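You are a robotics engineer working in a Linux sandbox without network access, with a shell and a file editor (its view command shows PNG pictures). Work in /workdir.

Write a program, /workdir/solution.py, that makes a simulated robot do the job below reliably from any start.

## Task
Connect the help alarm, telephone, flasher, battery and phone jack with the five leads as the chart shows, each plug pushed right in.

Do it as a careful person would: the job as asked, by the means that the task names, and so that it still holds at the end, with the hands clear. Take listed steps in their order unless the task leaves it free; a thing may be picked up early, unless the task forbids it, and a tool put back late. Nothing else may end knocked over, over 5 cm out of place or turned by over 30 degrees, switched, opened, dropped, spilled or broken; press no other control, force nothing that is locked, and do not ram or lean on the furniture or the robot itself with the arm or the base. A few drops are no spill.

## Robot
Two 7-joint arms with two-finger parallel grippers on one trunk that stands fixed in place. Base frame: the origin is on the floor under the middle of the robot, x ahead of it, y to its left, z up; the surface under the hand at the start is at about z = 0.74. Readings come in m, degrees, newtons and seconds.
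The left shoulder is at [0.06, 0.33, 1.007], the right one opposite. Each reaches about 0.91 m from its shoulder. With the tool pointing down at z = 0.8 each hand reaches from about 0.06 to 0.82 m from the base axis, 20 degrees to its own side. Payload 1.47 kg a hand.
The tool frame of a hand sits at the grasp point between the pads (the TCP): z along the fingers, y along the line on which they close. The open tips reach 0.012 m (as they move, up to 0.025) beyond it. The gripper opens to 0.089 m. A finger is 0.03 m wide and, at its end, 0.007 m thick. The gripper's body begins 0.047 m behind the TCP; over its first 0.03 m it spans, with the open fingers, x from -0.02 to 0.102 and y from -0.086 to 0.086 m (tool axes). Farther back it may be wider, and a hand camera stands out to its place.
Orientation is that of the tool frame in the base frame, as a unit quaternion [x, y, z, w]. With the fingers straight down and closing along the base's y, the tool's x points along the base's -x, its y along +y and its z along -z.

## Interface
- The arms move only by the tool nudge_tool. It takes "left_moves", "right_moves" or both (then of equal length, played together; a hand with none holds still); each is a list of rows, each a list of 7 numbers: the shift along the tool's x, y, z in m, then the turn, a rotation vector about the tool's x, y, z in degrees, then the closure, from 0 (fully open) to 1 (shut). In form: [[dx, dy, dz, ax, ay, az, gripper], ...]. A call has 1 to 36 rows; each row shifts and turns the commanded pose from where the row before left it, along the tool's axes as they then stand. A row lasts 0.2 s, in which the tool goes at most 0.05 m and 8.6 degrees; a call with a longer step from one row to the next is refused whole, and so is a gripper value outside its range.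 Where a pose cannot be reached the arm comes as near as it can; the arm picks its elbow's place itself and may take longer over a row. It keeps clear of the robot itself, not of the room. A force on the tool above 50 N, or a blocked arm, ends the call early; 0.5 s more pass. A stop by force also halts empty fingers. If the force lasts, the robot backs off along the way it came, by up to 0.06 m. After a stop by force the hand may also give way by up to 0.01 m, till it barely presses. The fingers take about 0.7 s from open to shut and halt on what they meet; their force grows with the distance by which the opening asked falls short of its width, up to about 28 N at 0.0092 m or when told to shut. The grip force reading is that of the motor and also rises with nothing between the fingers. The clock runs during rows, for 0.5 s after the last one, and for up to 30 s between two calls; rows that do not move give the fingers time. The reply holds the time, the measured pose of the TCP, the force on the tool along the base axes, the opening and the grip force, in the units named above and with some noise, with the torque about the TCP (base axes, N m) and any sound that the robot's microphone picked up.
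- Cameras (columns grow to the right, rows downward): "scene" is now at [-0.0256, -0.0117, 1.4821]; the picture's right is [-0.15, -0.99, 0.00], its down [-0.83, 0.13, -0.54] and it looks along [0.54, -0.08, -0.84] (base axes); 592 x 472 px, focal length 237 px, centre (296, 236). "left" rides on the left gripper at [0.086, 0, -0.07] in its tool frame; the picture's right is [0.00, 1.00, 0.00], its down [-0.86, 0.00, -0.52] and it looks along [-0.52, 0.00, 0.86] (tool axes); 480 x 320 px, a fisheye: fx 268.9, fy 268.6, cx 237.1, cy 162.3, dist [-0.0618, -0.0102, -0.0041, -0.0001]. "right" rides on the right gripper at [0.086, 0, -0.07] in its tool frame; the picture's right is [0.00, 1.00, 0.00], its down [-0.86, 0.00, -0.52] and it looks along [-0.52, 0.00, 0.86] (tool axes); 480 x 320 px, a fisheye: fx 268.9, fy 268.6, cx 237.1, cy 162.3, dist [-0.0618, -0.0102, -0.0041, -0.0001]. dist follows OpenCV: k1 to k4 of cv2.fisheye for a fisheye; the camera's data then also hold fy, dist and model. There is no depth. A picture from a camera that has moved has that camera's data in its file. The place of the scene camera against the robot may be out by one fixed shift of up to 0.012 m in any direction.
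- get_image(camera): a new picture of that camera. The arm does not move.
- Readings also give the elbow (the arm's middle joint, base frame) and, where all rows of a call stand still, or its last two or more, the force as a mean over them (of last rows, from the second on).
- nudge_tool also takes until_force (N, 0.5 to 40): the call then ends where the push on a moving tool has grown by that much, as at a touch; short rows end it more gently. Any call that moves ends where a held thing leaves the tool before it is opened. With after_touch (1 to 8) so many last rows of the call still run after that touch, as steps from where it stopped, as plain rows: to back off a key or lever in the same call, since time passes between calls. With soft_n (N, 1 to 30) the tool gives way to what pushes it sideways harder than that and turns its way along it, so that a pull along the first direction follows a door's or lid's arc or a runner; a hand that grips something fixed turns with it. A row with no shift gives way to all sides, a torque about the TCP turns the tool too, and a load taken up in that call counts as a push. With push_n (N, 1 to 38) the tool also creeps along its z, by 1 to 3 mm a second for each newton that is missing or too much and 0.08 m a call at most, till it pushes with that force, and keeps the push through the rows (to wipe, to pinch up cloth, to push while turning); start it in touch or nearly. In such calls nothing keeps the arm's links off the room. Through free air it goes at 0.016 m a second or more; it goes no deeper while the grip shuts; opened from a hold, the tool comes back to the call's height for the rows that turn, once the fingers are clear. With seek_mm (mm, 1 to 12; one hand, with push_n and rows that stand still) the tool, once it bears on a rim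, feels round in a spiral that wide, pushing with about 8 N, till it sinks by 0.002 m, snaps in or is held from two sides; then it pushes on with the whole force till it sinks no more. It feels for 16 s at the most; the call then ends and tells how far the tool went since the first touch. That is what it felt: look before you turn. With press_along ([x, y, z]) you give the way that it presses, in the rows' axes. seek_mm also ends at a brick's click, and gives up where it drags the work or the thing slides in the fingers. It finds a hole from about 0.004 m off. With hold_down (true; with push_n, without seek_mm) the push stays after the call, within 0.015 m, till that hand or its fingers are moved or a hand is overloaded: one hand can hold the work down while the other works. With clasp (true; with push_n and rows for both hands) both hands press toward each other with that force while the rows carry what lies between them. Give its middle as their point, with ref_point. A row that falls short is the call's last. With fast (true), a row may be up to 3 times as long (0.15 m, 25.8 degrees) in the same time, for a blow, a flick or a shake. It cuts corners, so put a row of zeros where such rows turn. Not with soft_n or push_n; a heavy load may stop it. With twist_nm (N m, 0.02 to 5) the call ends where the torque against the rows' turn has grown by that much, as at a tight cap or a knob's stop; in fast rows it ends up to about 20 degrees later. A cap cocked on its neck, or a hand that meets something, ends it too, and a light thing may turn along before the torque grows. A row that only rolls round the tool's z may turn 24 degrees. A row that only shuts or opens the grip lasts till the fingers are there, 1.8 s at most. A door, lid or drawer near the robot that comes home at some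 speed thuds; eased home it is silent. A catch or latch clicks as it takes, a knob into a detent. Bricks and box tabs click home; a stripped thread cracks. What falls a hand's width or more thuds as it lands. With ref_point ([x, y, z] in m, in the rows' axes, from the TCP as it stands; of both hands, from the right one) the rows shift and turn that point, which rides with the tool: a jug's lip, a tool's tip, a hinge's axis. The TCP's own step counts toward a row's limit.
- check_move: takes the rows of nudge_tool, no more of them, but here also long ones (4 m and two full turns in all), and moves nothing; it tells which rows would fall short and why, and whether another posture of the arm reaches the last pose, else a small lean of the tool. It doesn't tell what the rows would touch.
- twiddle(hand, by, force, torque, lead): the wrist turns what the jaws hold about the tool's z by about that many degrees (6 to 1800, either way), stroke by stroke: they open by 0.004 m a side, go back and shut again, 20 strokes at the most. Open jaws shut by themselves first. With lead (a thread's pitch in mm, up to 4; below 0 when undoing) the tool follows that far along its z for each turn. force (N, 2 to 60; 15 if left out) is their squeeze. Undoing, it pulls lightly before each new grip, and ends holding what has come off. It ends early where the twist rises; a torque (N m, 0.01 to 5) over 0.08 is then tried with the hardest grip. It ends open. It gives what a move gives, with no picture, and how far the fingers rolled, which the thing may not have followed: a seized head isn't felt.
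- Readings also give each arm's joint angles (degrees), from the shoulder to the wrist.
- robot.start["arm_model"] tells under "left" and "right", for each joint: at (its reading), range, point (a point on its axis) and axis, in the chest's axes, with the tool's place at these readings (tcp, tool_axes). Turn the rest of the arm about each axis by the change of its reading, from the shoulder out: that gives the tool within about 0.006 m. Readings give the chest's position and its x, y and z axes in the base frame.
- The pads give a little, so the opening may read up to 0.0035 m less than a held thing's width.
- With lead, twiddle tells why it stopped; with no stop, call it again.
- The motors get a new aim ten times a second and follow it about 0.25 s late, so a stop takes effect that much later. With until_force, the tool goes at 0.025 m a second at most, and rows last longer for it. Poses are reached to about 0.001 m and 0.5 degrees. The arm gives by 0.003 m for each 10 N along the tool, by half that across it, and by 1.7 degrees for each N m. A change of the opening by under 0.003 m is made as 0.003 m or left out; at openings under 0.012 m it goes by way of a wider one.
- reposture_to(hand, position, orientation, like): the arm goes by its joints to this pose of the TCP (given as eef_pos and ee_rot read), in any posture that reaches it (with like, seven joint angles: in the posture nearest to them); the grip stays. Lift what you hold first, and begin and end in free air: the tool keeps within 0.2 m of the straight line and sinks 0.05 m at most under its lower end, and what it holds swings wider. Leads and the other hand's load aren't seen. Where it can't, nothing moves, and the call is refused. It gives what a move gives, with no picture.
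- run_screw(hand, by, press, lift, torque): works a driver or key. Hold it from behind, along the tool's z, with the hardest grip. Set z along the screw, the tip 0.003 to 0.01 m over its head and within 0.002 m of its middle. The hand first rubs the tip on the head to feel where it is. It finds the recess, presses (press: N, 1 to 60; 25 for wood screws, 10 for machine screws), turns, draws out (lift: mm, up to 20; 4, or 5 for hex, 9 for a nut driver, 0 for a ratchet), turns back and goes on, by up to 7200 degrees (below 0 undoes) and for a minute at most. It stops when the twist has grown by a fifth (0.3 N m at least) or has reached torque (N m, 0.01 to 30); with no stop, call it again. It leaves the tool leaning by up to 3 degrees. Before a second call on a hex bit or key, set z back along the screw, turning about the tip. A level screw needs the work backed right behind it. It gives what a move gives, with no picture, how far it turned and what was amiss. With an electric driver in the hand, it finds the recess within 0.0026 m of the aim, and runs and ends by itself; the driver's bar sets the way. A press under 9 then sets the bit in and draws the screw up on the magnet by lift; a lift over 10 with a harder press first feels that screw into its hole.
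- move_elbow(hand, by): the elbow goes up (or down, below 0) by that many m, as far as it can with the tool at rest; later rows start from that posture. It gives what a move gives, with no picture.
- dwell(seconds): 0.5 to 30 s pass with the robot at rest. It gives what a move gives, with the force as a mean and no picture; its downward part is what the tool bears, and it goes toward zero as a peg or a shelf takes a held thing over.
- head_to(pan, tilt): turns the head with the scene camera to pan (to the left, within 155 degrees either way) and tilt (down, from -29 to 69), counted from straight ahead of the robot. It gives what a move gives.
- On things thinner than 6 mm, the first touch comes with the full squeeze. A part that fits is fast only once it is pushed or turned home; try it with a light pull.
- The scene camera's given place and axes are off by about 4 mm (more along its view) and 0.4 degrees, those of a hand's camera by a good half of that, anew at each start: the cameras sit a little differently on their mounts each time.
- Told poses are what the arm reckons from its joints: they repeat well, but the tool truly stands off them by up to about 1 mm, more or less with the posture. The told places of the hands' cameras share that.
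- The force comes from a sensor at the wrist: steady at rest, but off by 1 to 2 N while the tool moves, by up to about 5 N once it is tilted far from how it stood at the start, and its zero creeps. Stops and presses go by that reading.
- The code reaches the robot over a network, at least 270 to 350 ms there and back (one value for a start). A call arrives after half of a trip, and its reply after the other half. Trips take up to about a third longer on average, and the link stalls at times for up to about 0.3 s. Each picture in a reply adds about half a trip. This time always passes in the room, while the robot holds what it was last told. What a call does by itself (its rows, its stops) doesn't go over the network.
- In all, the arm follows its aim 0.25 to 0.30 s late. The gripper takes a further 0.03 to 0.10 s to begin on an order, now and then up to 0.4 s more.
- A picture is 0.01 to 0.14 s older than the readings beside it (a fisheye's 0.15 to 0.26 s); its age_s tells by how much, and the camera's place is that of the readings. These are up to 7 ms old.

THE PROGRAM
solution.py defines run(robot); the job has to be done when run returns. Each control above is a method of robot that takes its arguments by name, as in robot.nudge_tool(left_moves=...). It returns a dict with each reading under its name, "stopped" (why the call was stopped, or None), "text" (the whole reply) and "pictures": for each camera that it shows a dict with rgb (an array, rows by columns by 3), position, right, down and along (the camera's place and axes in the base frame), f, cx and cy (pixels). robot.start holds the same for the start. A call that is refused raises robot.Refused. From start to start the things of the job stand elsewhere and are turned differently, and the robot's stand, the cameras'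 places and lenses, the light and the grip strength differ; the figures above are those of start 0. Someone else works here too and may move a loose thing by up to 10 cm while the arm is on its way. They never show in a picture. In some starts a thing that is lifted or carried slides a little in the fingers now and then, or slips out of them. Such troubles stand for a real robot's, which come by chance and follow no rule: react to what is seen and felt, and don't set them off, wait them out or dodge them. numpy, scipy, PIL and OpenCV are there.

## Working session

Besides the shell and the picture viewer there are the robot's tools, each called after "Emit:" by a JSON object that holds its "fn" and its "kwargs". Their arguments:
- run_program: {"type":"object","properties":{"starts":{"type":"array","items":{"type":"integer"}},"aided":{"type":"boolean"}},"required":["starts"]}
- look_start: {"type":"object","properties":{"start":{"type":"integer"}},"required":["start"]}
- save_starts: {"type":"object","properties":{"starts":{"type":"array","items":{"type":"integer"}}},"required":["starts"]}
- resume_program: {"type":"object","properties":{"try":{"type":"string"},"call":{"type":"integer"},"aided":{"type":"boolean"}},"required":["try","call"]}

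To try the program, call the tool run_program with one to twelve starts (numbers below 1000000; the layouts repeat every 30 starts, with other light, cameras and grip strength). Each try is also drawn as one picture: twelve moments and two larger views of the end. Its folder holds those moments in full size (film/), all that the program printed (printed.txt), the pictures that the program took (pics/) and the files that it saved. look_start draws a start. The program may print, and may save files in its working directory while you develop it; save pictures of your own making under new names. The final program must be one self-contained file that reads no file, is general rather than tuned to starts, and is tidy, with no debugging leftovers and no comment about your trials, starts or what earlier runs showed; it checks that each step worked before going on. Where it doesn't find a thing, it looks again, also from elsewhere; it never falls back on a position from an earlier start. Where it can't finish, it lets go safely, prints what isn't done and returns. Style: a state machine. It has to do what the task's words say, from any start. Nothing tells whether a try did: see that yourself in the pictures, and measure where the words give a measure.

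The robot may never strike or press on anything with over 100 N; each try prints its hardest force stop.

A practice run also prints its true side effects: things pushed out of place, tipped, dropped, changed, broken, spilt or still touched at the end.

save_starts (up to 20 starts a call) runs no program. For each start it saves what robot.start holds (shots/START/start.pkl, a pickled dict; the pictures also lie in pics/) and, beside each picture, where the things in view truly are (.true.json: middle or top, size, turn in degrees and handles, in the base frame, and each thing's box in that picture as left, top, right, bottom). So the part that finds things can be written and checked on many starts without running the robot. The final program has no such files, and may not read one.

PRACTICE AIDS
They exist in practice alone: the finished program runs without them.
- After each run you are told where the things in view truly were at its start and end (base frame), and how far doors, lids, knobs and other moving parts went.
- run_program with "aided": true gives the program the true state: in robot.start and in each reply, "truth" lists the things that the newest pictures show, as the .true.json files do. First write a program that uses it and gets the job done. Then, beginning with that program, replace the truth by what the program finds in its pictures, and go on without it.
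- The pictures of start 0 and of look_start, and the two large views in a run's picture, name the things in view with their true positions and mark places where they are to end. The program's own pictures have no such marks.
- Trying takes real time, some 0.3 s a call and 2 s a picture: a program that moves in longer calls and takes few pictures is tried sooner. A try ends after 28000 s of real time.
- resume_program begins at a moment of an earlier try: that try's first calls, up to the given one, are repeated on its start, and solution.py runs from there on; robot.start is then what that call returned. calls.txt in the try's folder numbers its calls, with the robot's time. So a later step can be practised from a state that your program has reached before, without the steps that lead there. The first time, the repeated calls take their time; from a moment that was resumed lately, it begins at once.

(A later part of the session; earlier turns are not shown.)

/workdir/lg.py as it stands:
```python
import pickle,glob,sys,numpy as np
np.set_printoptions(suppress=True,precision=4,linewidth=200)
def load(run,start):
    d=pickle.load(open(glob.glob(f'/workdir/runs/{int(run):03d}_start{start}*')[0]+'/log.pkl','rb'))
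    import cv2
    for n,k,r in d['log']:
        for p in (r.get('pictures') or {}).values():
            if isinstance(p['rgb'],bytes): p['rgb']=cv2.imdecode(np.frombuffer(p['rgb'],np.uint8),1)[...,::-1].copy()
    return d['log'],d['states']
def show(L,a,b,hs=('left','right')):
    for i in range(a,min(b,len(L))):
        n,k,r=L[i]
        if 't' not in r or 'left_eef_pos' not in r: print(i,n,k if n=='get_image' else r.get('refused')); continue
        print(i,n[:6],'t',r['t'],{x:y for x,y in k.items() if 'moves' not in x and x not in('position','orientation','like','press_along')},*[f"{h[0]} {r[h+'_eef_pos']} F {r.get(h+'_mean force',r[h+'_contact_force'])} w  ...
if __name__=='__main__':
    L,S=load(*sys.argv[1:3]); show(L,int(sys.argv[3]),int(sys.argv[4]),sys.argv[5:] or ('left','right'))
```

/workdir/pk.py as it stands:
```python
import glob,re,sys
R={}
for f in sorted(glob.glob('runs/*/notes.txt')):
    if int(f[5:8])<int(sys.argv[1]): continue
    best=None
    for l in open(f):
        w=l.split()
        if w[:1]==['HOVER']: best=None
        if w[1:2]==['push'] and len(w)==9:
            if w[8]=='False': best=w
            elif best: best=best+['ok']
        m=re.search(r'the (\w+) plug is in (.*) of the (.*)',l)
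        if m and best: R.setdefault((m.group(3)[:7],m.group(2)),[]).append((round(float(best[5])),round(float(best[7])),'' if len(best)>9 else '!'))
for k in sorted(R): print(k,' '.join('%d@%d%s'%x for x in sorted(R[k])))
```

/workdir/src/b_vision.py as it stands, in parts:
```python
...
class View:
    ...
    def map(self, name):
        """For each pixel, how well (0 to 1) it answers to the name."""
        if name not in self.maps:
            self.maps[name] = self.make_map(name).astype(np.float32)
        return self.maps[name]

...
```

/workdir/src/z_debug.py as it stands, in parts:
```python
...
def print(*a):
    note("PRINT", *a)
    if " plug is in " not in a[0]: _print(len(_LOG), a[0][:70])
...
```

Emit:
{"fn": "run_program", "kwargs": {"starts": [67,70,72,43,44,45,46,47], "aided": true}}

```text
start 67: the program ran to its end; ended at 1137 s after 561 calls; force stops 0; side effects: none; picture: runs/021_start67/film.png
truly, at the start (base frame, m): grey lead middle [0.452, 0.106, 0.744]; grey plug middle [0.553, 0.19, 0.746], turned -72.0 degrees; grey plug middle [0.584, 0.095, 0.746], turned -73.0 degrees; blue lead middle [0.443, 0.352, 0.743]; blue plug middle [0.575, 0.353, 0.746], turned -112.0 degrees; blue plug middle [0.538, 0.26, 0.746], turned -112.0 degrees; yellow lead middle [0.406, -0.158, 0.745]; yellow plug middle [0.537, -0.148, 0.746], turned -107.0 degrees; yellow plug middle [0.511, -0.242, 0.746], turned -106.0 degrees; red lead middle [0.444, 0.036, 0.743]; red plug middle [0.574, 0.04, 0.747], turned -111.0 degrees; red plug middle [0.54, -0.054, 0.746], turned -111.0 degrees; black lead middle [0.392, -0.165, 0.743]; black plug middle [0.504, -0.104, 0.747], turned -83.0 degrees; black plug middle [0.52, -0.196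, 0.746], turned -81.0 degrees
truly, at the end (base frame, m): grey lead middle [0.595, 0.2, 0.763]; grey plug middle [0.686, 0.37, 0.776], turned -94.0 degrees; grey plug middle [0.653, 0.09, 0.776], turned -92.0 degrees; blue lead middle [0.567, 0.139, 0.759]; blue plug middle [0.714, 0.21, 0.776], turned -81.0 degrees; blue plug middle [0.651, 0.039, 0.776], turned -93.0 degrees; yellow lead middle [0.543, -0.168, 0.763]; yellow plug middle [0.649, -0.014, 0.776], turned -92.0 degrees; yellow plug middle [0.631, -0.319, 0.776], turned -95.0 degrees; red lead middle [0.56, -0.019, 0.759]; red plug middle [0.644, -0.065, 0.776], turned -95.0 degrees; red plug middle [0.62, -0.134, 0.776], turned -104.0 degrees; black lead middle [0.525, -0.23, 0.759]; black plug middle [0.606, -0.188, 0.775], turned -104.0 degrees; black plug middle [0.624, -0.375, 0.776], turned -96.0 degrees; backup power pack middle [0.704, -0.183, 0.784], turned -104.0 degrees
133 PICK: the black plug does not stay between the fingers
318 CARRY: the right hand did not get where it was sent (stopped in row 2 
562 in doubt: the blue plug did not snap into LINE of the telephone
home 10 calls 562 real 3521

start 70: the program ran to its end; ended at 1237 s after 608 calls; force stops 0; side effects: none; picture: runs/021_start70/film.png
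truly, at the start (base frame, m): grey lead middle [0.373, 0.23, 0.743]; grey plug middle [0.504, 0.231, 0.746], turned -113.0 degrees; grey plug middle [0.469, 0.137, 0.746], turned -112.0 degrees; blue lead middle [0.361, 0.349, 0.744]; blue plug middle [0.475, 0.426, 0.746], turned -71.0 degrees; blue plug middle [0.486, 0.321, 0.746], turned -78.0 degrees; yellow lead middle [0.451, -0.302, 0.743]; yellow plug middle [0.584, -0.296, 0.746], turned -110.0 degrees; yellow plug middle [0.55, -0.39, 0.746], turned -110.0 degrees; red lead middle [0.444, 0.023, 0.743]; red plug middle [0.554, 0.093, 0.746], turned -80.0 degrees; red plug middle [0.571, -0.006, 0.746], turned -80.0 degrees; black lead middle [0.435, -0.153, 0.743]; black plug middle [0.556, -0.102, 0.746], turned -90.0 degrees; black plug middle [0.556, -0.202, 0.746], turned -90.0 degrees; big button telephone middle [0.66, 0.276, 0.795], turned -81.0 degrees
truly, at the end (base frame, m): grey lead middle [0.447, 0.225, 0.75]; grey plug middle [0.48, 0.377, 0.747], turned -58.0 degrees; grey plug middle [0.614, 0.152, 0.776], turned -92.0 degrees; blue lead middle [0.445, 0.156, 0.759]; blue plug middle [0.502, 0.245, 0.776], turned -75.0 degrees; blue plug middle [0.612, 0.1, 0.776], turned -93.0 degrees; yellow lead middle [0.539, -0.127, 0.763]; yellow plug middle [0.612, 0.047, 0.776], turned -90.0 degrees; yellow plug middle [0.637, -0.281, 0.776], turned -85.0 degrees; red lead middle [0.503, -0.068, 0.754]; red plug middle [0.609, -0.004, 0.776], turned -91.0 degrees; red plug middle [0.633, -0.118, 0.776], turned -92.0 degrees; black lead middle [0.534, -0.222, 0.759]; black plug middle [0.63, -0.174, 0.776], turned -92.0 degrees; black plug middle [0.64, -0.336, 0.776], turned -85.0 degrees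; big button telephone middle [0.586, 0.267, 0.795], turned -76.0 degrees
402 LAND: something lies beside the grey plug
422 LAND: something lies beside the grey plug
444 LAND: something lies beside the grey plug
468 CARRY: the left hand did not get where it was sent (stopped in row 2 (
507 LAND: the left hand did not get where it was sent (stopped in row 12 (
522 LAND: the left hand did not get where it was sent (stopped in row 12 (
537 LAND: the left hand did not get where it was sent (stopped in row 12 (
553 LAND: something lies beside the grey plug
569 LAND: something lies beside the grey plug
584 LAND: the left hand did not get where it was sent (stopped in row 11 (
599 LAND: the left hand did not get where it was sent (stopped in row 14 (
609 not done: the grey lead is not in LINE of the phone jack
home 9 calls 609 real 3244

start 72: the program ran to its end; ended at 1264 s after 582 calls; force stops 0; side effects: none; picture: runs/021_start72/film.png
truly, at the start (base frame, m): grey lead middle [0.502, 0.165, 0.744]; grey plug middle [0.633, 0.183, 0.746], turned -104.0 degrees; grey plug middle [0.608, 0.086, 0.746], turned -104.0 degrees; blue lead middle [0.533, 0.346, 0.743]; blue plug middle [0.66, 0.384, 0.746], turned -95.0 degrees; blue plug middle [0.651, 0.285, 0.746], turned -95.0 degrees; yellow lead middle [0.359, -0.214, 0.743]; yellow plug middle [0.486, -0.174, 0.747], turned -92.0 degrees; yellow plug middle [0.476, -0.272, 0.746], turned -95.0 degrees; red lead middle [0.505, 0.088, 0.743]; red plug middle [0.626, 0.136, 0.746], turned -91.0 degrees; red plug middle [0.625, 0.036, 0.746], turned -91.0 degrees; black lead middle [0.46, -0.178, 0.743]; black plug middle [0.564, -0.099, 0.746], turned -76.0 degrees; black plug middle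 [0.589, -0.196, 0.746], turned -76.0 degrees; backup power pack middle [0.731, -0.218, 0.784], turned -98.0 degrees
truly, at the end (base frame, m): grey lead middle [0.66, 0.185, 0.768]; grey plug middle [0.768, 0.345, 0.776], turned -104.0 degrees; grey plug middle [0.697, 0.07, 0.776], turned -103.0 degrees; blue lead middle [0.587, 0.135, 0.758]; blue plug middle [0.718, 0.206, 0.776], turned -97.0 degrees; blue plug middle [0.685, 0.02, 0.776], turned -105.0 degrees; yellow lead middle [0.54, -0.164, 0.756]; yellow plug middle [0.673, -0.031, 0.776], turned -103.0 degrees; yellow plug middle [0.594, -0.325, 0.776], turned -105.0 degrees; red lead middle [0.596, -0.043, 0.762]; red plug middle [0.658, -0.079, 0.776], turned -107.0 degrees; red plug middle [0.643, -0.179, 0.776], turned -99.0 degrees; black lead middle [0.524, -0.236, 0.76]; black plug middle [0.636, -0.234, 0.776], turned -99.0 degrees; black plug middle [0.578, -0.378, 0.776], turned -106.0 degrees; big button telephone middle [0.804, 0.196, 0.795], turned -97.0 degrees
86 ALIGN: the black plug has slid in the fingers
332 BACK_OFF: the red plug did not find its socket
home 10 calls 583 real 3683

start 43: the program ran to its end; ended at 1190 s after 572 calls; force stops 0; side effects: none; picture: runs/021_start43/film.png
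truly, at the start (base frame, m): grey lead middle [0.485, 0.24, 0.744]; grey plug middle [0.616, 0.22, 0.746], turned -119.0 degrees; grey plug middle [0.564, 0.134, 0.746], turned -122.0 degrees; blue lead middle [0.43, 0.298, 0.742]; blue plug middle [0.538, 0.374, 0.746], turned -77.0 degrees; blue plug middle [0.56, 0.277, 0.747], turned -76.0 degrees; yellow lead middle [0.487, -0.296, 0.743]; yellow plug middle [0.604, -0.234, 0.746], turned -85.0 degrees; yellow plug middle [0.614, -0.334, 0.746], turned -85.0 degrees; red lead middle [0.496, 0.078, 0.743]; red plug middle [0.627, 0.079, 0.746], turned -113.0 degrees; red plug middle [0.589, -0.013, 0.746], turned -113.0 degrees; black lead middle [0.382, -0.006, 0.738]; black plug middle [0.5, 0.048, 0.747], turned -87.0 degrees; black plug middle [0.505, -0.052, 0.746], turned -89.0 degrees; backup power pack middle [0.771, -0.162, 0.784], turned -93.0 degrees
truly, at the end (base frame, m): grey lead middle [0.608, 0.272, 0.755]; grey plug middle [0.717, 0.394, 0.776], turned -97.0 degrees; grey plug middle [0.696, 0.116, 0.776], turned -98.0 degrees; blue lead middle [0.581, 0.175, 0.756]; blue plug middle [0.702, 0.254, 0.776], turned -99.0 degrees; blue plug middle [0.69, 0.064, 0.776], turned -98.0 degrees; yellow lead middle [0.574, -0.133, 0.761]; yellow plug middle [0.683, 0.013, 0.776], turned -97.0 degrees; yellow plug middle [0.656, -0.296, 0.776], turned -96.0 degrees; red lead middle [0.559, -0.083, 0.755]; red plug middle [0.674, -0.038, 0.776], turned -97.0 degrees; red plug middle [0.68, -0.129, 0.776], turned -93.0 degrees; black lead middle [0.548, -0.251, 0.756]; black plug middle [0.677, -0.185, 0.776], turned -93.0 degrees; black plug middle [0.649, -0.351, 0.776], turned -96.0 degrees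; big button telephone middle [0.787, 0.24, 0.795], turned -99.0 degrees
52 LAND: the left hand did not get where it was sent (stopped in row 7 (l
358 PICK: the blue plug does not stay between the fingers
383 PICK: the blue plug does not stay between the fingers
452 PICK: the blue plug does not stay between the fingers
479 ALIGN: the grey plug has slid in the fingers
home 10 calls 573 real 3402

start 44: the program ran to its end; ended at 1104 s after 507 calls; force stops 0; side effects: none; picture: runs/021_start44/film.png
truly, at the start (base frame, m): grey lead middle [0.309, 0.096, 0.743]; grey plug middle [0.435, 0.136, 0.746], turned -94.0 degrees; grey plug middle [0.427, 0.036, 0.746], turned -94.0 degrees; blue lead middle [0.337, 0.296, 0.743]; blue plug middle [0.453, 0.359, 0.746], turned -84.0 degrees; blue plug middle [0.464, 0.259, 0.746], turned -84.0 degrees; yellow lead middle [0.294, -0.361, 0.74]; yellow plug middle [0.415, -0.306, 0.746], turned -87.0 degrees; yellow plug middle [0.419, -0.404, 0.746], turned -87.0 degrees; red lead middle [0.406, -0.028, 0.743]; red plug middle [0.527, 0.033, 0.746], turned -91.0 degrees; red plug middle [0.525, -0.067, 0.746], turned -91.0 degrees; black lead middle [0.299, -0.18, 0.741]; black plug middle [0.417, -0.124, 0.746], turned -87.0 degrees; black plug middle [0.422, -0.223, 0.746], turned -87.0 degrees; big button telephone middle [0.638, 0.208, 0.795], turned -84.0 degrees
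truly, at the end (base frame, m): grey lead middle [0.471, 0.195, 0.758]; grey plug middle [0.542, 0.353, 0.776], turned -86.0 degrees; grey plug middle [0.597, 0.079, 0.776], turned -93.0 degrees; blue lead middle [0.463, 0.137, 0.758]; blue plug middle [0.552, 0.199, 0.776], turned -84.0 degrees; blue plug middle [0.594, 0.028, 0.776], turned -93.0 degrees; yellow lead middle [0.493, -0.177, 0.76]; yellow plug middle [0.592, -0.025, 0.776], turned -92.0 degrees; yellow plug middle [0.58, -0.338, 0.776], turned -88.0 degrees; red lead middle [0.466, -0.134, 0.756]; red plug middle [0.587, -0.076, 0.776], turned -93.0 degrees; red plug middle [0.581, -0.176, 0.776], turned -93.0 degrees; black lead middle [0.463, -0.315, 0.757]; black plug middle [0.579, -0.232, 0.776], turned -92.0 degrees; black plug middle [0.581, -0.394, 0.776], turned -87.0 degrees; big button telephone middle [0.638, 0.208, 0.795], turned -84.0 degrees
home 10 calls 508 real 3020

start 45: the program ran to its end; ended at 921 s after 436 calls; force stops 0; side effects: none; picture: runs/021_start45/film.png
truly, at the start (base frame, m): grey lead middle [0.331, 0.093, 0.743]; grey plug middle [0.451, 0.135, 0.746], turned -94.0 degrees; grey plug middle [0.456, 0.037, 0.746], turned -99.0 degrees; blue lead middle [0.295, 0.198, 0.741]; blue plug middle [0.402, 0.287, 0.746], turned -70.0 degrees; blue plug middle [0.419, 0.192, 0.747], turned -66.0 degrees; yellow lead middle [0.339, -0.402, 0.743]; yellow plug middle [0.436, -0.312, 0.746], turned -69.0 degrees; yellow plug middle [0.472, -0.405, 0.746], turned -69.0 degrees; red lead middle [0.37, 0.023, 0.744]; red plug middle [0.485, 0.087, 0.746], turned -84.0 degrees; red plug middle [0.496, -0.013, 0.746], turned -84.0 degrees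; black lead middle [0.377, -0.184, 0.743]; black plug middle [0.506, -0.16, 0.746], turned -102.0 degrees; black plug middle [0.485, -0.258, 0.746], turned -102.0 degrees; big button telephone middle [0.656, 0.175, 0.795], turned -89.0 degrees
truly, at the end (base frame, m): grey lead middle [0.467, 0.178, 0.759]; grey plug middle [0.579, 0.323, 0.776], turned -93.0 degrees; grey plug middle [0.556, 0.046, 0.776], turned -93.0 degrees; blue lead middle [0.453, 0.12, 0.759]; blue plug middle [0.569, 0.174, 0.776], turned -90.0 degrees; blue plug middle [0.553, -0.005, 0.776], turned -95.0 degrees; yellow lead middle [0.458, -0.212, 0.757]; yellow plug middle [0.551, -0.058, 0.776], turned -93.0 degrees; yellow plug middle [0.554, -0.369, 0.776], turned -93.0 degrees; red lead middle [0.437, -0.164, 0.756]; red plug middle [0.546, -0.109, 0.776], turned -93.0 degrees; red plug middle [0.565, -0.201, 0.776], turned -90.0 degrees; black lead middle [0.442, -0.339, 0.756]; black plug middle [0.565, -0.258, 0.776], turned -90.0 degrees; black plug middle [0.55, -0.425, 0.776], turned -92.0 degrees; big button telephone middle [0.656, 0.175, 0.795], turned -89.0 degrees
home 10 calls 437 real 2546

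start 46: the program ran to its end; ended at 946 s after 449 calls; force stops 0; side effects: none; picture: runs/021_start46/film.png
truly, at the start (base frame, m): grey lead middle [0.34, 0.101, 0.743]; grey plug middle [0.466, 0.13, 0.746], turned -95.0 degrees; grey plug middle [0.458, 0.038, 0.746], turned -101.0 degrees; blue lead middle [0.37, 0.282, 0.743]; blue plug middle [0.499, 0.308, 0.746], turned -101.0 degrees; blue plug middle [0.481, 0.21, 0.746], turned -101.0 degrees; yellow lead middle [0.408, -0.369, 0.743]; yellow plug middle [0.539, -0.394, 0.746], turned -123.0 degrees; yellow plug middle [0.484, -0.478, 0.746], turned -123.0 degrees; red lead middle [0.394, -0.027, 0.743]; red plug middle [0.523, 0.0, 0.746], turned -101.0 degrees; red plug middle [0.503, -0.098, 0.746], turned -101.0 degrees; black lead middle [0.345, -0.208, 0.743]; black plug middle [0.471, -0.174, 0.746], turned -98.0 degrees; black plug middle [0.458, -0.273, 0.746], turned -98.0 degrees; help alarm unit middle [0.636, -0.047, 0.785], turned -90.0 degrees
truly, at the end (base frame, m): grey lead middle [0.471, 0.16, 0.758]; grey plug middle [0.583, 0.309, 0.776], turned -88.0 degrees; grey plug middle [0.559, 0.031, 0.776], turned -90.0 degrees; blue lead middle [0.463, 0.105, 0.759]; blue plug middle [0.582, 0.169, 0.776], turned -81.0 degrees; blue plug middle [0.559, -0.021, 0.776], turned -91.0 degrees; yellow lead middle [0.479, -0.237, 0.761]; yellow plug middle [0.56, -0.074, 0.776], turned -89.0 degrees; yellow plug middle [0.588, -0.382, 0.776], turned -90.0 degrees; red lead middle [0.448, -0.184, 0.754]; red plug middle [0.557, -0.125, 0.776], turned -90.0 degrees; red plug middle [0.574, -0.224, 0.776], turned -90.0 degrees; black lead middle [0.48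, -0.324, 0.759]; black plug middle [0.574, -0.28, 0.776], turned -90.0 degrees; black plug middle [0.586, -0.438, 0.776], turned -90.0 degrees; backup power pack middle [0.667, -0.253, 0.784], turned -90.0 degrees
home 10 calls 450 real 2707

start 47: the program ran to its end; ended at 1034 s after 494 calls; force stops 0; side effects: none; picture: runs/021_start47/film.png
truly, at the start (base frame, m): grey lead middle [0.457, 0.235, 0.744]; grey plug middle [0.597, 0.28, 0.746], turned -89.0 degrees; grey plug middle [0.561, 0.173, 0.746], turned -92.0 degrees; blue lead middle [0.395, 0.234, 0.743]; blue plug middle [0.505, 0.304, 0.746], turned -80.0 degrees; blue plug middle [0.524, 0.209, 0.746], turned -84.0 degrees; yellow lead middle [0.431, -0.199, 0.738]; yellow plug middle [0.557, -0.158, 0.746], turned -91.0 degrees; yellow plug middle [0.55, -0.256, 0.746], turned -92.0 degrees; red lead middle [0.488, -0.006, 0.743]; red plug middle [0.583, 0.084, 0.746], turned -69.0 degrees; red plug middle [0.619, -0.01, 0.746], turned -69.0 degrees; black lead middle [0.493, -0.177, 0.744]; black plug middle [0.58, -0.087, 0.746], turned -74.0 degrees; black plug middle [0.628, -0.176, 0.746], turned -64.0 degrees; help alarm unit middle [0.725, 0.101, 0.785], turned -78.0 degrees
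truly, at the end (base frame, m): grey lead middle [0.515, 0.281, 0.756]; grey plug middle [0.6, 0.436, 0.776], turned -78.0 degrees; grey plug middle [0.633, 0.161, 0.776], turned -79.0 degrees; blue lead middle [0.522, 0.187, 0.757]; blue plug middle [0.628, 0.3, 0.776], turned -81.0 degrees; blue plug middle [0.644, 0.11, 0.776], turned -78.0 degrees; yellow lead middle [0.61, -0.115, 0.759]; yellow plug middle [0.656, 0.059, 0.776], turned -77.0 degrees; yellow plug middle [0.748, -0.24, 0.776], turned -78.0 degrees; red lead middle [0.574, -0.069, 0.756]; red plug middle [0.665, 0.008, 0.776], turned -78.0 degrees; red plug middle [0.71, -0.078, 0.776], turned -77.0 degrees; black lead middle [0.627, -0.239, 0.757]; black plug middle [0.724, -0.133, 0.776], turned -76.0 degrees; black plug middle [0.758, -0.295, 0.776], turned -78.0 degrees; big button telephone middle [0.714, 0.313, 0.795], turned -82.0 degrees
90 LAND: something lies beside the black plug
111 LAND: something lies beside the black plug
home 10 calls 495 real 2724
```

```bash
cd /workdir && grep -n "telephone LINE" runs/021_start67/notes.txt | cut -c1-150; python3 pk.py 21; grep -c "no hold" runs/021*/notes.txt; grep -c "REGRIP" runs/021*/notes.txt | tr '\n' ' '; grep -c "BACK_OFF call" runs/021*/notes.txt | tr '\n' ' '
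```

```text
469:HOVER call 458 t 930 real 2765 blue [telephone LINE] left [ 0.5751  0.3439 55.8   ] None [7 0.0000 0.0010 0.0310] 0.17 [  -7.    5.    8.  112.   
('battery', '12 V') 11@1 11@3 13@3 13@3 14@3 14@3 15@2 18@4
('battery', '5 V') 8@1 8@2 10@1 11@4 12@0 16@2 20@3 23@0
('flasher', 'BELL') 11@1 11@2 12@2 16@3 16@3 19@2 20@3 23@3
('flasher', 'POWER') 10@2 10@2 11@2 12@3 14@2 15@3 15@3 21@3
('help al', 'BELL') 10@1 10@1 14@2 15@1 18@3 19@1 19@2 19@4
('help al', 'LINE') 11@2 12@2 14@1 14@4 14@4 16@3 17@4 20@2
('help al', 'PHONE') 11@2 13@0 14@2 16@2 16@3 16@4 19@0 21@2
('help al', 'POWER') 9@1 10@2 12@1 12@2 18@2 19@0 21@4 25@3
('phone j', 'LINE') 9@1 10@0 10@2 10@3 14@2 14@3 16@3
('telepho', 'LINE') 9@1 12@1 12@4 14@2 16@5 18@4 18@5 35@1!
runs/021_start43/notes.txt:0
runs/021_start44/notes.txt:0
runs/021_start45/notes.txt:0
runs/021_start46/notes.txt:0
runs/021_start47/notes.txt:0
runs/021_start67/notes.txt:0
runs/021_start70/notes.txt:0
runs/021_start72/notes.txt:0
runs/021_start43/notes.txt:0 runs/021_start44/notes.txt:0 runs/021_start45/notes.txt:0 runs/021_start46/notes.txt:1 runs/021_start47/notes.txt:1 runs/021_start67/notes.txt:4 runs/021_start70/notes.txt:0 runs/021_start72/notes.txt:0 runs/021_start43/notes.txt:0 runs/021_start44/notes.txt:0 runs/021_start45/notes.txt:0 runs/021_start46/notes.txt:0 runs/021_start47/notes.txt:0 runs/021_start67/notes.txt:1 runs/021_start70/notes.txt:0 runs/021_start72/notes.txt:5 
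```

View /workdir/runs/021_start70/film.png

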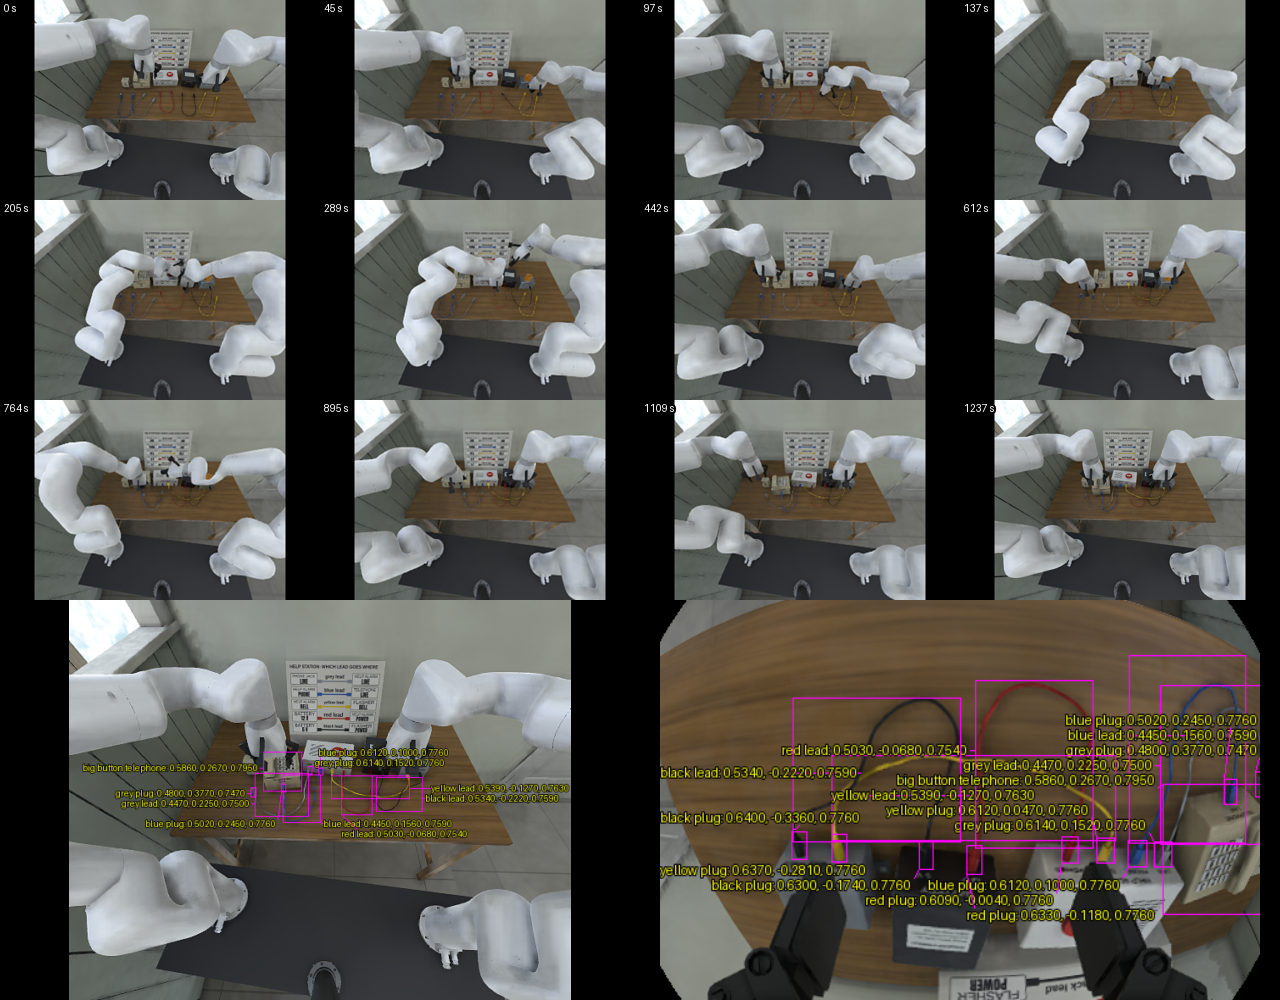

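```bash
cd /workdir && cat > mv.py <<'EOF'
from lg import *
for s in sys.argv[2:]:
    L,S=load(sys.argv[1],s); last={}; first={}
    for i,(n,k,r) in enumerate(L):
        for t in r.get('truth',[]):
            if 'plug' in t['name'] or 'lead' in t['name'] or 'centre' not in t: continue
            p=np.array([*t['centre'][:2],t.get('yaw',0)/1000]); q=last.get(t['name']); first.setdefault(t['name'],p)
            if q is not None and np.linalg.norm(p-q[1])>0.006: print(s,t['name'],q[0],i,((p-q[1])*1000).round(),[x[0] for x in S if x[1]<=i][-1])
            last[t['name']]=(i,p)
EOF
python3 mv.py 21 67 70 72 43 44 45 46 47; python3 nt.py 21 70 385 610 | grep -v "^SURVEY\|^RECOVER\|order\|^LAND" | cut -c1-190
```

```text
67 backup power pack 322 323 [ -6.  12. -10.] survey
70 big button telephone 472 473 [-67.  -8.   6.] survey
HOVER call 391 t 778 real 2247 grey [phone jack LINE] left [0.5142 0.2308 9.1   ] None [7 0.0000 0.0010 0.0310] 0.73 [ -86.   27.  109.  124.  -33.   63. -133.]
  395 hover [-0.0044  0.001  -2.6   ]
  395 landings [318 348 274 368 372 355 221 305 228 182 48 0 269]
DETOUR call 395 t 789 real 2263
HOVER call 395 t 789 real 2264 grey [phone jack LINE] left [0.5099 0.2318 6.5   ] [0.5125 0.3244 3.36  ] [0 -0.0250 0.0035 0.0180] 0.65 [ -88.   25.  110.  123.  -25.   68. -139.]
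  400 hover [0.0006 0.0004 0.3   ]
  400 holds [[-0.0880 93] [-0.0250 158] [-0.0360 186] [-0.0720 241] [-0.0480 258] [-0.0600 308]]
  402 ! nudge_tool [row 7 l changed]
  402 land [0 -0.0880 0.0008 0.0180] 0.0032
  402 PRINT LAND: something lies beside the grey plug
HOVER call 411 t 819 real 2331 grey [phone jack LINE] left [ 0.5141  0.2315 11.3   ] None [7 0.0000 0.0010 0.0310] 0.86 [ -91.   21.  112.  125.  -27.   60. -135.]
  415 hover [-0.0041  0.0006 -4.    ]
  415 landings [289 326 243 356 373 367 195 325 253 165 70 0 270]
DETOUR call 415 t 828 real 2344
HOVER call 415 t 828 real 2345 grey [phone jack LINE] left [0.5099 0.2321 7.3   ] [0.5105 0.3443 3.34  ] [0 -0.0250 0.0035 0.0180] 0.70 [ -85.   29.  109.  123.  -29.   70. -136.]
  420 hover [ 0.0008 -0.     -0.1   ]
  420 holds [[-0.0880 69] [-0.0250 149] [-0.0360 174] [-0.0720 212] [-0.0480 261] [-0.0600 290]]
  422 ! nudge_tool [row 8 l changed]
  422 land [0 -0.0880 0.0008 0.0180] 0.0027
  422 PRINT LAND: something lies beside the grey plug
HOVER call 431 t 858 real 2409 grey [phone jack LINE] left [0.5185 0.2322 6.    ] None [7 0.0000 0.0010 0.0310] 0.69 [ -85.   28.  107.  124.  -34.   63. -136.]
  435 hover [-0.0089 -0.0002  1.2   ]
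  437 hover [0.0007 0.0002 0.1   ]
  437 landings [247 290 203 330 356 370 159 361 316 139 134 0 245]
DETOUR call 437 t 870 real 2426
HOVER call 437 t 870 real 2427 grey [phone jack LINE] left [0.5102 0.2322 7.3   ] [0.5153 0.303  4.52  ] [0 -0.0250 0.0035 0.0180] 0.60 [ -92.   22.  112.  123.  -22.   67. -141.]
  442 hover [-0.0002 -0.0003 -0.1   ]
  442 holds [[-0.0250 153] [-0.0360 184] [-0.0880 86] [-0.0720 230] [-0.0480 265] [-0.0600 302]]
  444 ! nudge_tool [row 5 l changed]
  444 land [0 -0.0250 0.0035 0.0180] 0.0104
  444 PRINT LAND: something lies beside the grey plug
HOVER call 454 t 900 real 2492 grey [phone jack LINE] left [ 0.5198  0.2269 13.9   ] None [7 0.0000 0.0010 0.0310] 0.68 [ -83.   25.  106.  123.  -32.   63. -128.]
  458 hover [-0.0013  0.0002 -3.5   ]
  458 landings [280 238 305 190 139 86 320 40 7 324 0 0 262]
DETOUR call 458 t 911 real 2506
HOVER call 458 t 911 real 2507 grey [phone jack LINE] left [ 0.5185  0.2272 10.4   ] [0.5112 0.3625 5.04  ] [0 -0.0250 0.0035 0.0180] 0.70 [ -81.   27.  105.  121.  -28.   69. -133.]
  463 hover [-0.0001 -0.0004 -1.9   ]
  463 holds [[-0.0600 150] [-0.0480 180] [-0.0720 220] [-0.0360 266] [-0.0250 294] [-0.0880 236]]
  465 ! nudge_tool [row 8 l changed]
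  465 land [0 -0.0600 0.0008 0.0180] -0.0004
  466 grip 0.0036 -0.0004
  467 ! nudge_tool [row 2 l changed]
  468 ! nudge_tool [row 2 l changed]
  468 PRINT CARRY: the left hand did not get where it was sent ([row 2 l changed]
  469 ! nudge_tool [row 4 l changed]
HOVER call 481 t 960 real 2695 grey [phone jack LINE] left [ 0.4957  0.2933 33.    ] [0.4794 0.3791 5.34  ] [0 -0.0880 0.0008 0.0180] 1.87 [  68.  -29.  -47.  135.  -23.   68. -108.]
  485 hover [-0.0002  0.0006  1.8   ]
  485 holds [[-0.0360 13] [-0.0250 0] [-0.0480 89] [-0.0600 221] [-0.0720 294] [-0.0880 224]]
  487 ! nudge_tool [row 8 l changed]
  487 land [0 -0.0600 0.0008 0.0180] 0.0002
  488 grip 0.0032 0.0002
LAY call 490 t 993 real 2810
HOVER call 502 t 1011 real 2869 grey [phone jack LINE] left [ 0.4828  0.378  29.8   ] None [2 0.0000 0.0010 0.0310] 0.75 [-115.   27.  117.  127.  -27.   67. -134.]
  506 hover [-0.0023 -0.001   1.6   ]
  506 landings [0 0 0 0 0 0 0 0 0 0 0 0 0]
  507 ! nudge_tool [row 12 l changed]
  507 PRINT LAND: the left hand did not get where it was sent ([row 12 l changed]
HOVER call 517 t 1041 real 2917 grey [phone jack LINE] left [ 0.4826  0.3784 33.5   ] None [7 0.0000 0.0010 0.0310] 0.68 [-119.   29.  122.  131.  -33.   63. -126.]
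  521 hover [-0.0022 -0.0012 -0.6   ]
  521 landings [0 0 0 0 0 0 0 0 0 0 0 0 0]
  522 ! nudge_tool [row 12 l changed]
  522 PRINT LAND: the left hand did not get where it was sent ([row 12 l changed]
HOVER call 532 t 1071 real 2965 grey [phone jack LINE] left [ 0.4823  0.3789 31.    ] [0.4705 0.3    4.38  ] [7 0.0000 0.0010 0.0310] 0.80 [-113.   35.  118.  131.  -38.   67. -124.]
  536 hover [-0.0021 -0.0022  0.8   ]
  536 landings [0 0 0 0 0 0 0 0 0 0 0 0 0]
  537 ! nudge_tool [row 12 l changed]
  537 PRINT LAND: the left hand did not get where it was sent ([row 12 l changed]
HOVER call 547 t 1101 real 3017 grey [phone jack LINE] left [ 0.4767  0.3753 36.    ] [  0.4601   0.2761 -22.3   ] [2 0.0000 0.0010 0.0310] 1.33 [-114.   29.  118.  128.  -29.   68. -126.]
  551 hover [ 0.0061  0.0028 -2.9   ]
  551 landings [9 5 9 5 4 0 6 0 0 4 0 0 8]
  553 ! nudge_tool [row 2 l changed]
  553 land [2 0.0070 0.0010 0.0310] 0.0145
  553 PRINT LAND: something lies beside the grey plug
HOVER call 563 t 1135 real 3074 grey [phone jack LINE] left [ 0.4821  0.3791 32.8   ] [  0.4415   0.2781 -23.86  ] [2 0.0000 0.0010 0.0310] 1.46 [-112.   29.  115.  127.  -30.   68. -129.]
  567 hover [ 0.0006 -0.0009 -0.9   ]
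  567 landings [1 0 1 0 0 0 1 0 0 1 0 0 2]
  569 ! nudge_tool [row 3 l changed]
  569 land [2 0.0130 0.0010 0.0310] 0.0134
  569 PRINT LAND: something lies beside the grey plug
HOVER call 579 t 1169 real 3135 grey [phone jack LINE] left [ 0.479   0.3759 34.3   ] [  0.4412   0.2599 -24.46  ] [2 0.0000 0.0010 0.0310] 1.24 [-112.   31.  116.  128.  -31.   69. -126.]
  583 hover [ 0.0017  0.0008 -2.6   ]
  583 landings [2 2 2 2 2 0 0 0 0 0 0 0 0]
  584 ! nudge_tool [row 11 l changed]
  584 PRINT LAND: the left hand did not get where it was sent ([row 11 l changed]
HOVER call 594 t 1205 real 3192 grey [phone jack LINE] left [ 0.4827  0.3783 30.7   ] None [7 0.0000 0.0010 0.0310] 0.70 [-119.   30.  122.  132.  -33.   63. -129.]
  598 hover [-0.002  -0.0012  1.2   ]
  598 landings [0 0 0 0 0 0 0 0 0 0 0 0 0]
  599 ! nudge_tool [row 14 l changed]
  599 PRINT LAND: the left hand did not get where it was sent ([row 14 l changed]
FINISH call 609 t 1236 real 3244
  609 PRINT not done: the grey lead is not in LINE of the phone jack
```

```bash
cd /workdir && python3 lg.py 21 70 464 476 | cut -c1-220; python3 nt.py 21 67 308 326 | cut -c1-180;  python3 lg.py 21 67 315 325 | cut -c1-220; cat pic.py | head -20
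```

```text
464 nudge_ t 929.5 {'until_force': 4.0} l [0.4529, 0.2142, 0.7654] F [0.45, 0.91, 0.73] w 0.0177 r [0.4621, -0.1547, 0.9999] F [-0.43, -0.57, -0.14] w 0.0887 stopped in row 8 (left hand): the force on the tool changed by
465 nudge_ t 931.1 {} l [0.453, 0.2142, 0.7654] F [0.77, 0.72, -0.21] w 0.0036 r [0.4621, -0.1547, 0.9999] F [-0.43, -0.61, -0.16] w 0.0887  
466 nudge_ t 932.7 {'until_force': 4.0} l [0.4503, 0.2142, 0.7709] F [1.1, 0.8, -0.4] w 0.0036 r [0.4622, -0.1547, 0.9999] F [-0.2, -0.6, -0.1] w 0.0887 stopped in row 2 (left hand): the force on the tool changed by as m
467 nudge_ t 935.5 {'until_force': 4.0} l [0.4519, 0.2139, 0.8103] F [3.3, 1.9, -1.6] w 0.0036 r [0.4621, -0.1546, 0.9999] F [-0.2, -0.7, -0.3] w 0.0887 stopped in row 2 (left hand): the force on the tool changed by as m
468 nudge_ t 940.5 {'until_force': 5.0} l [0.4489, 0.2888, 0.8181] F [2.1, -0.4, -1.3] w 0.0036 r [0.4621, -0.1548, 0.9999] F [-0.1, -0.6, -0.2] w 0.0887 stopped in row 4 (left hand): the force on the tool changed by as 
469 nudge_ t 943.3 {'until_force': 4.0} l [0.4475, 0.2896, 0.7781] F [0.55, 0.4, -0.44] w 0.0036 r [0.4621, -0.1547, 0.9999] F [-0.18, -0.34, -0.11] w 0.0887  
470 nudge_ t 945.5 {'until_force': 3.0} l [0.4491, 0.2887, 0.767] F [0.58, 0.38, -0.43] w 0.0036 r [0.4621, -0.1547, 0.9999] F [-0.15, -0.33, -0.1] w 0.0887  
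471 nudge_ t 947.4 {} l [0.4491, 0.2887, 0.767] F [0.66, 0.48, -0.46] w 0.0435 r [0.4621, -0.1547, 0.9999] F [-0.14, -0.32, -0.1] w 0.0887  
472 nudge_ t 949.2 {} l [0.4491, 0.2886, 0.827] F [0.72, 0.47, -0.41] w 0.0435 r [0.4621, -0.1547, 0.9999] F [-0.13, -0.4, -0.13] w 0.0887  
473 nudge_ t 951.3 {} l [0.4498, 0.2885, 0.9699] F [0.36, 0.7, -0.21] w 0.0435 r [0.4621, -0.1547, 0.9999] F [-0.21, -0.49, -0.15] w 0.0887  
474 repost t 955.2 {'hand': 'left'} l [0.4269, 0.2241, 1.0] F [0.6, 1.0, -0.3] w 0.0435 r [0.4621, -0.1546, 0.9999] F [-0.2, -0.3, -0.3] w 0.0887  
475 nudge_ t 957.3 {} l [0.4269, 0.2239, 0.9999] F [0.5, 0.88, -0.35] w 0.0887 r [0.4624, -0.1544, 0.9997] F [-0.15, -0.37, -0.2] w 0.0887  
  308 hover [0.0029 0.0027 0.1   ]
  308 landings [267 252 279 247 228 192 282 136 66 284 5 0 309]
DETOUR call 308 t 622 real 1726
HOVER call 308 t 622 real 1727 yellow [help alarm BELL] right [ 0.5353 -0.2009 23.4   ] [ 0.5814 -0.1089 -2.42  ] [0 -0.0250 0.0035 0.0180] 0.62 [ -62.   60.  106.  113.  -56.   91
  313 hover [-0.0008 -0.0003  1.1   ]
  313 holds [[-0.0600 86] [-0.0720 87] [-0.0480 131] [-0.0880 113] [-0.0360 206] [-0.0250 290]]
LAND call 313 t 632 real 1742
  315 land [0 -0.0600 0.0008 0.0180] 0.0001
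  316 grip 0.0037 0.0001
  317 ! nudge_tool [row 2 r changed]
  318 ! nudge_tool [row 2 r changed]
  318 PRINT CARRY: the right hand did not get where it was sent ([row 2 r changed]
RECOVER call 318 t 647 real 1794
  319 ! nudge_tool [row 5 r changed]
  321 ! nudge_tool [row 7 r changed]
SURVEY call 323 t 661 real 1891
315 nudge_ t 642.4 {} l [0.5151, 0.2486, 1.02] F [-0.55, -0.13, -0.17] w 0.0887 r [0.475, -0.2306, 0.766] F [0.32, -0.57, 0.15] w 0.0037  
316 nudge_ t 644.0 {'until_force': 4.0} l [0.5152, 0.2483, 1.0201] F [-0.4, -0.4, 0.0] w 0.0887 r [0.4728, -0.2325, 0.7717] F [1.8, -0.5, -0.1] w 0.0037 stopped in row 2 (right hand): the force on the tool changed by as 
317 nudge_ t 646.7 {'until_force': 4.0} l [0.5151, 0.2486, 1.02] F [-0.6, 0.0, 0.0] w 0.0887 r [0.4735, -0.2322, 0.8081] F [2.6, -0.5, -0.6] w 0.0037 stopped in row 2 (right hand): the force on the tool changed by as muc
318 nudge_ t 652.6 {'until_force': 5.0} l [0.5151, 0.2484, 1.0201] F [-0.5, 0.0, 0.0] w 0.0887 r [0.5055, -0.1413, 0.8178] F [1.8, -3.4, -0.9] w 0.0037 stopped in row 5 (right hand): the force on the tool changed by as m
319 nudge_ t 655.4 {'until_force': 4.0} l [0.5149, 0.2484, 1.0201] F [-0.51, -0.3, -0.06] w 0.0887 r [0.5029, -0.1391, 0.7793] F [0.94, -1.99, 0.25] w 0.0037  
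320 nudge_ t 657.6 {'until_force': 3.0} l [0.5149, 0.2485, 1.0201] F [-0.6, -0.3, 0.0] w 0.0887 r [0.5058, -0.1408, 0.769] F [0.0, -1.6, 1.2] w 0.0037 stopped in row 7 (right hand): the force on the tool changed by as mu
321 nudge_ t 659.5 {} l [0.5149, 0.2485, 1.0201] F [-0.53, -0.28, -0.08] w 0.0887 r [0.5058, -0.1409, 0.769] F [0.2, -0.75, 0.32] w 0.0435  
322 nudge_ t 661.3 {} l [0.5149, 0.2484, 1.0201] F [-0.61, -0.23, -0.12] w 0.0887 r [0.5049, -0.1411, 0.8284] F [-0.17, -0.67, 0.15] w 0.0435  
323 nudge_ t 663.4 {} l [0.5149, 0.2485, 1.0201] F [-0.34, -0.08, -0.07] w 0.0887 r [0.5051, -0.1411, 0.9707] F [-0.12, -0.67, 0.52] w 0.0435  
324 nudge_ t 665.4 {} l [0.5123, 0.2159, 1.0002] F [-0.46, -0.21, -0.18] w 0.0887 r [0.4812, -0.1629, 0.9992] F [0.07, -1.14, 0.23] w 0.0887  
from lg import *
import cv2
def grid(items,out='v/a.png',cols=3,scale=1):
    ims=[]
    for L,i in items:
        while not L[i][2].get('pictures') or L[i][0]=='start': i-=1
        p=list(L[i][2]['pictures'].values())[0]; im=cv2.cvtColor(p['rgb'],cv2.COLOR_RGB2BGR)[::-1,::-1].copy(); cv2.putText(im,str(i),(5,20),0,0.7,(0,255,255),2); ims.append(cv2.resize(im,None,fx=scale,fy=scale,interpolation=cv2.INTER_CUBIC))
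    while len(ims)%cols: ims.append(ims[0]*0)
    cv2.imwrite(out,np.vstack([np.hstack(ims[i:i+cols]) for i in range(0,len(ims),cols)]))
if __name__=='__main__':
    items=[]
    for a in sys.argv[2:]:
        s,idx=a.split(':'); L,S=load(sys.argv[1],s); items+=[(L,int(i)) for i in idx.split(',')]
    grid(items,cols=3 if len(items)!=4 else 2)
```

```bash
cd /workdir && cat > pc.py <<'EOF'
from lg import *
import cv2
ims=[]
for a in sys.argv[2:]:
    s,cam,idx=a.split(':'); L,S=load(sys.argv[1],s)
    for i in map(int,idx.split(',')):
        P=L[i][2].get('pictures') or {}
        c={'l':'left','r':'right','s':'scene'}[cam]
        if c not in P: print('none',i,list(P)); continue
        im=cv2.cvtColor(P[c]['rgb'],cv2.COLOR_RGB2BGR); im=cv2.resize(im,(480,320)) if c=='scene' else im[::-1,::-1].copy(); cv2.putText(im,str(i),(5,20),0,0.7,(0,255,255),2); ims.append(im)
while len(ims)%3: ims.append(ims[0]*0)
cv2.imwrite('v/a.png',np.vstack([np.hstack(ims[i:i+3]) for i in range(0,len(ims),3)]))
EOF
python3 pc.py 21 70:l:462,467,470,471,472,473; python3 - <<'EOF'
import sys; sys.path.insert(0,'/workdir')
from lg import *
L,S=load(21,70)
for i in range(466,477):
    print(i,[(t['name'][:9],np.round(t['centre'],3).tolist(), np.round(t['size'],2).tolist() if 'lead' in t['name'] else '') for t in L[i][2].get('truth',[]) if t['name'] in('blue lead','grey lead','big button telephone')])
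EOF
```

```text
none 467 []
none 470 []
none 471 []
none 472 []
none 473 []Traceback (most recent call last):
  File "<stdin>", line 5, in <module>
KeyError: 'size'
```

```bash
cd /workdir && python3 - <<'EOF'
import sys; sys.path.insert(0,'/workdir')
from lg import *
L,S=load(21,70)
print([t for t in L[472][2]['truth'] if t['name']=='blue lead'])
for i in range(465,477):
    print(i,[(t['name'][:6],np.round(t['centre'],3).tolist()) for t in L[i][2].get('truth',[]) if t['name'] in('blue lead','grey lead','big button telephone') or (t['name']=='grey plug' and t['centre'][0]<.6)], L[i][2].get('heard'))
L,S=load(21,67)
for i in range(315,326):
    print(i,[(t['name'][:6],np.round(t['centre'],3).tolist()) for t in L[i][2].get('truth',[]) if t['name'] in('red lead','black lead','yellow lead')], L[i][2].get('heard'))
EOF
python3 pc.py 21 70:l:457,462,476,479 67:r:312,326
```

```text
[{'name': 'blue lead', 'centre': [0.488, 0.186, 0.787], 'corners': [[0.555, 0.089, 0.773], [0.601, 0.078, 0.776], [0.549, 0.261, 0.776], [0.426, 0.259, 0.814]], 'top_z': 0.814}]
465 [('grey l', [0.456, 0.141, 0.749]), ('grey p', [0.518, 0.229, 0.746]), ('blue l', [0.484, 0.152, 0.757]), ('big bu', [0.66, 0.276, 0.795])] None
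466 [('grey l', [0.456, 0.141, 0.751]), ('grey p', [0.514, 0.233, 0.748]), ('blue l', [0.483, 0.152, 0.758]), ('big bu', [0.659, 0.275, 0.795])] None
467 [('grey l', [0.456, 0.142, 0.764]), ('grey p', [0.509, 0.233, 0.766]), ('blue l', [0.483, 0.153, 0.775]), ('big bu', [0.659, 0.275, 0.795])] None
468 [('grey l', [0.455, 0.197, 0.766]), ('grey p', [0.506, 0.298, 0.769]), ('blue l', [0.495, 0.202, 0.785]), ('big bu', [0.657, 0.276, 0.795])] None
469 [('grey l', [0.454, 0.194, 0.753]), ('grey p', [0.513, 0.298, 0.749]), ('blue l', [0.494, 0.201, 0.765]), ('big bu', [0.657, 0.276, 0.795])] None
470 [('grey l', [0.455, 0.193, 0.749]), ('grey p', [0.516, 0.297, 0.746]), ('blue l', [0.495, 0.2, 0.76]), ('big bu', [0.657, 0.276, 0.795])] None
471 [('grey l', [0.457, 0.177, 0.749]), ('grey p', [0.515, 0.298, 0.747]), ('blue l', [0.487, 0.183, 0.759]), ('big bu', [0.657, 0.276, 0.795])] None
472 [('grey l', [0.458, 0.174, 0.75]), ('grey p', [0.516, 0.298, 0.747]), ('blue l', [0.488, 0.186, 0.787]), ('big bu', [0.657, 0.276, 0.795])] None
473 [('grey l', [0.453, 0.172, 0.75]), ('grey p', [0.498, 0.297, 0.747]), ('blue l', [0.446, 0.161, 0.767]), ('big bu', [0.59, 0.268, 0.8])] None
474 [('grey l', [0.453, 0.172, 0.75]), ('grey p', [0.498, 0.297, 0.747]), ('blue l', [0.446, 0.161, 0.767]), ('big bu', [0.59, 0.268, 0.8])] None
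475 [('grey l', [0.453, 0.172, 0.75]), ('grey p', [0.498, 0.297, 0.747]), ('blue l', [0.446, 0.161, 0.767]), ('big bu', [0.59, 0.268, 0.8])] None
476 [('grey l', [0.453, 0.172, 0.75]), ('grey p', [0.498, 0.297, 0.747]), ('blue l', [0.446, 0.161, 0.767]), ('big bu', [0.59, 0.268, 0.8])] None
315 [('yellow', [0.475, -0.304, 0.749]), ('red le', [0.517, -0.087, 0.756]), ('black ', [0.503, -0.293, 0.757])] None
316 [('yellow', [0.474, -0.305, 0.751]), ('red le', [0.517, -0.087, 0.756]), ('black ', [0.502, -0.294, 0.759])] None
317 [('yellow', [0.474, -0.303, 0.763]), ('red le', [0.517, -0.087, 0.756]), ('black ', [0.502, -0.293, 0.776])] None
318 [('yellow', [0.487, -0.232, 0.766]), ('red le', [0.517, -0.086, 0.755]), ('black ', [0.532, -0.235, 0.786])] None
319 [('yellow', [0.485, -0.233, 0.754]), ('red le', [0.518, -0.084, 0.753]), ('black ', [0.531, -0.234, 0.767])] None
320 [('yellow', [0.486, -0.234, 0.75]), ('red le', [0.519, -0.084, 0.753]), ('black ', [0.531, -0.235, 0.762])] None
321 [('yellow', [0.486, -0.242, 0.75]), ('red le', [0.518, -0.084, 0.756]), ('black ', [0.522, -0.247, 0.76])] None
322 [('yellow', [0.487, -0.248, 0.751]), ('red le', [0.518, -0.084, 0.756]), ('black ', [0.524, -0.248, 0.788])] None
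323 [('yellow', [0.487, -0.249, 0.75]), ('red le', [0.517, -0.075, 0.756]), ('black ', [0.506, -0.256, 0.76])] None
324 [('yellow', [0.487, -0.249, 0.75]), ('red le', [0.517, -0.075, 0.756]), ('black ', [0.506, -0.256, 0.76])] None
325 [('yellow', [0.487, -0.249, 0.75]), ('red le', [0.517, -0.075, 0.756]), ('black ', [0.506, -0.256, 0.76])] None
none 476 ['right']
none 479 ['right']
none 326 ['left']
```

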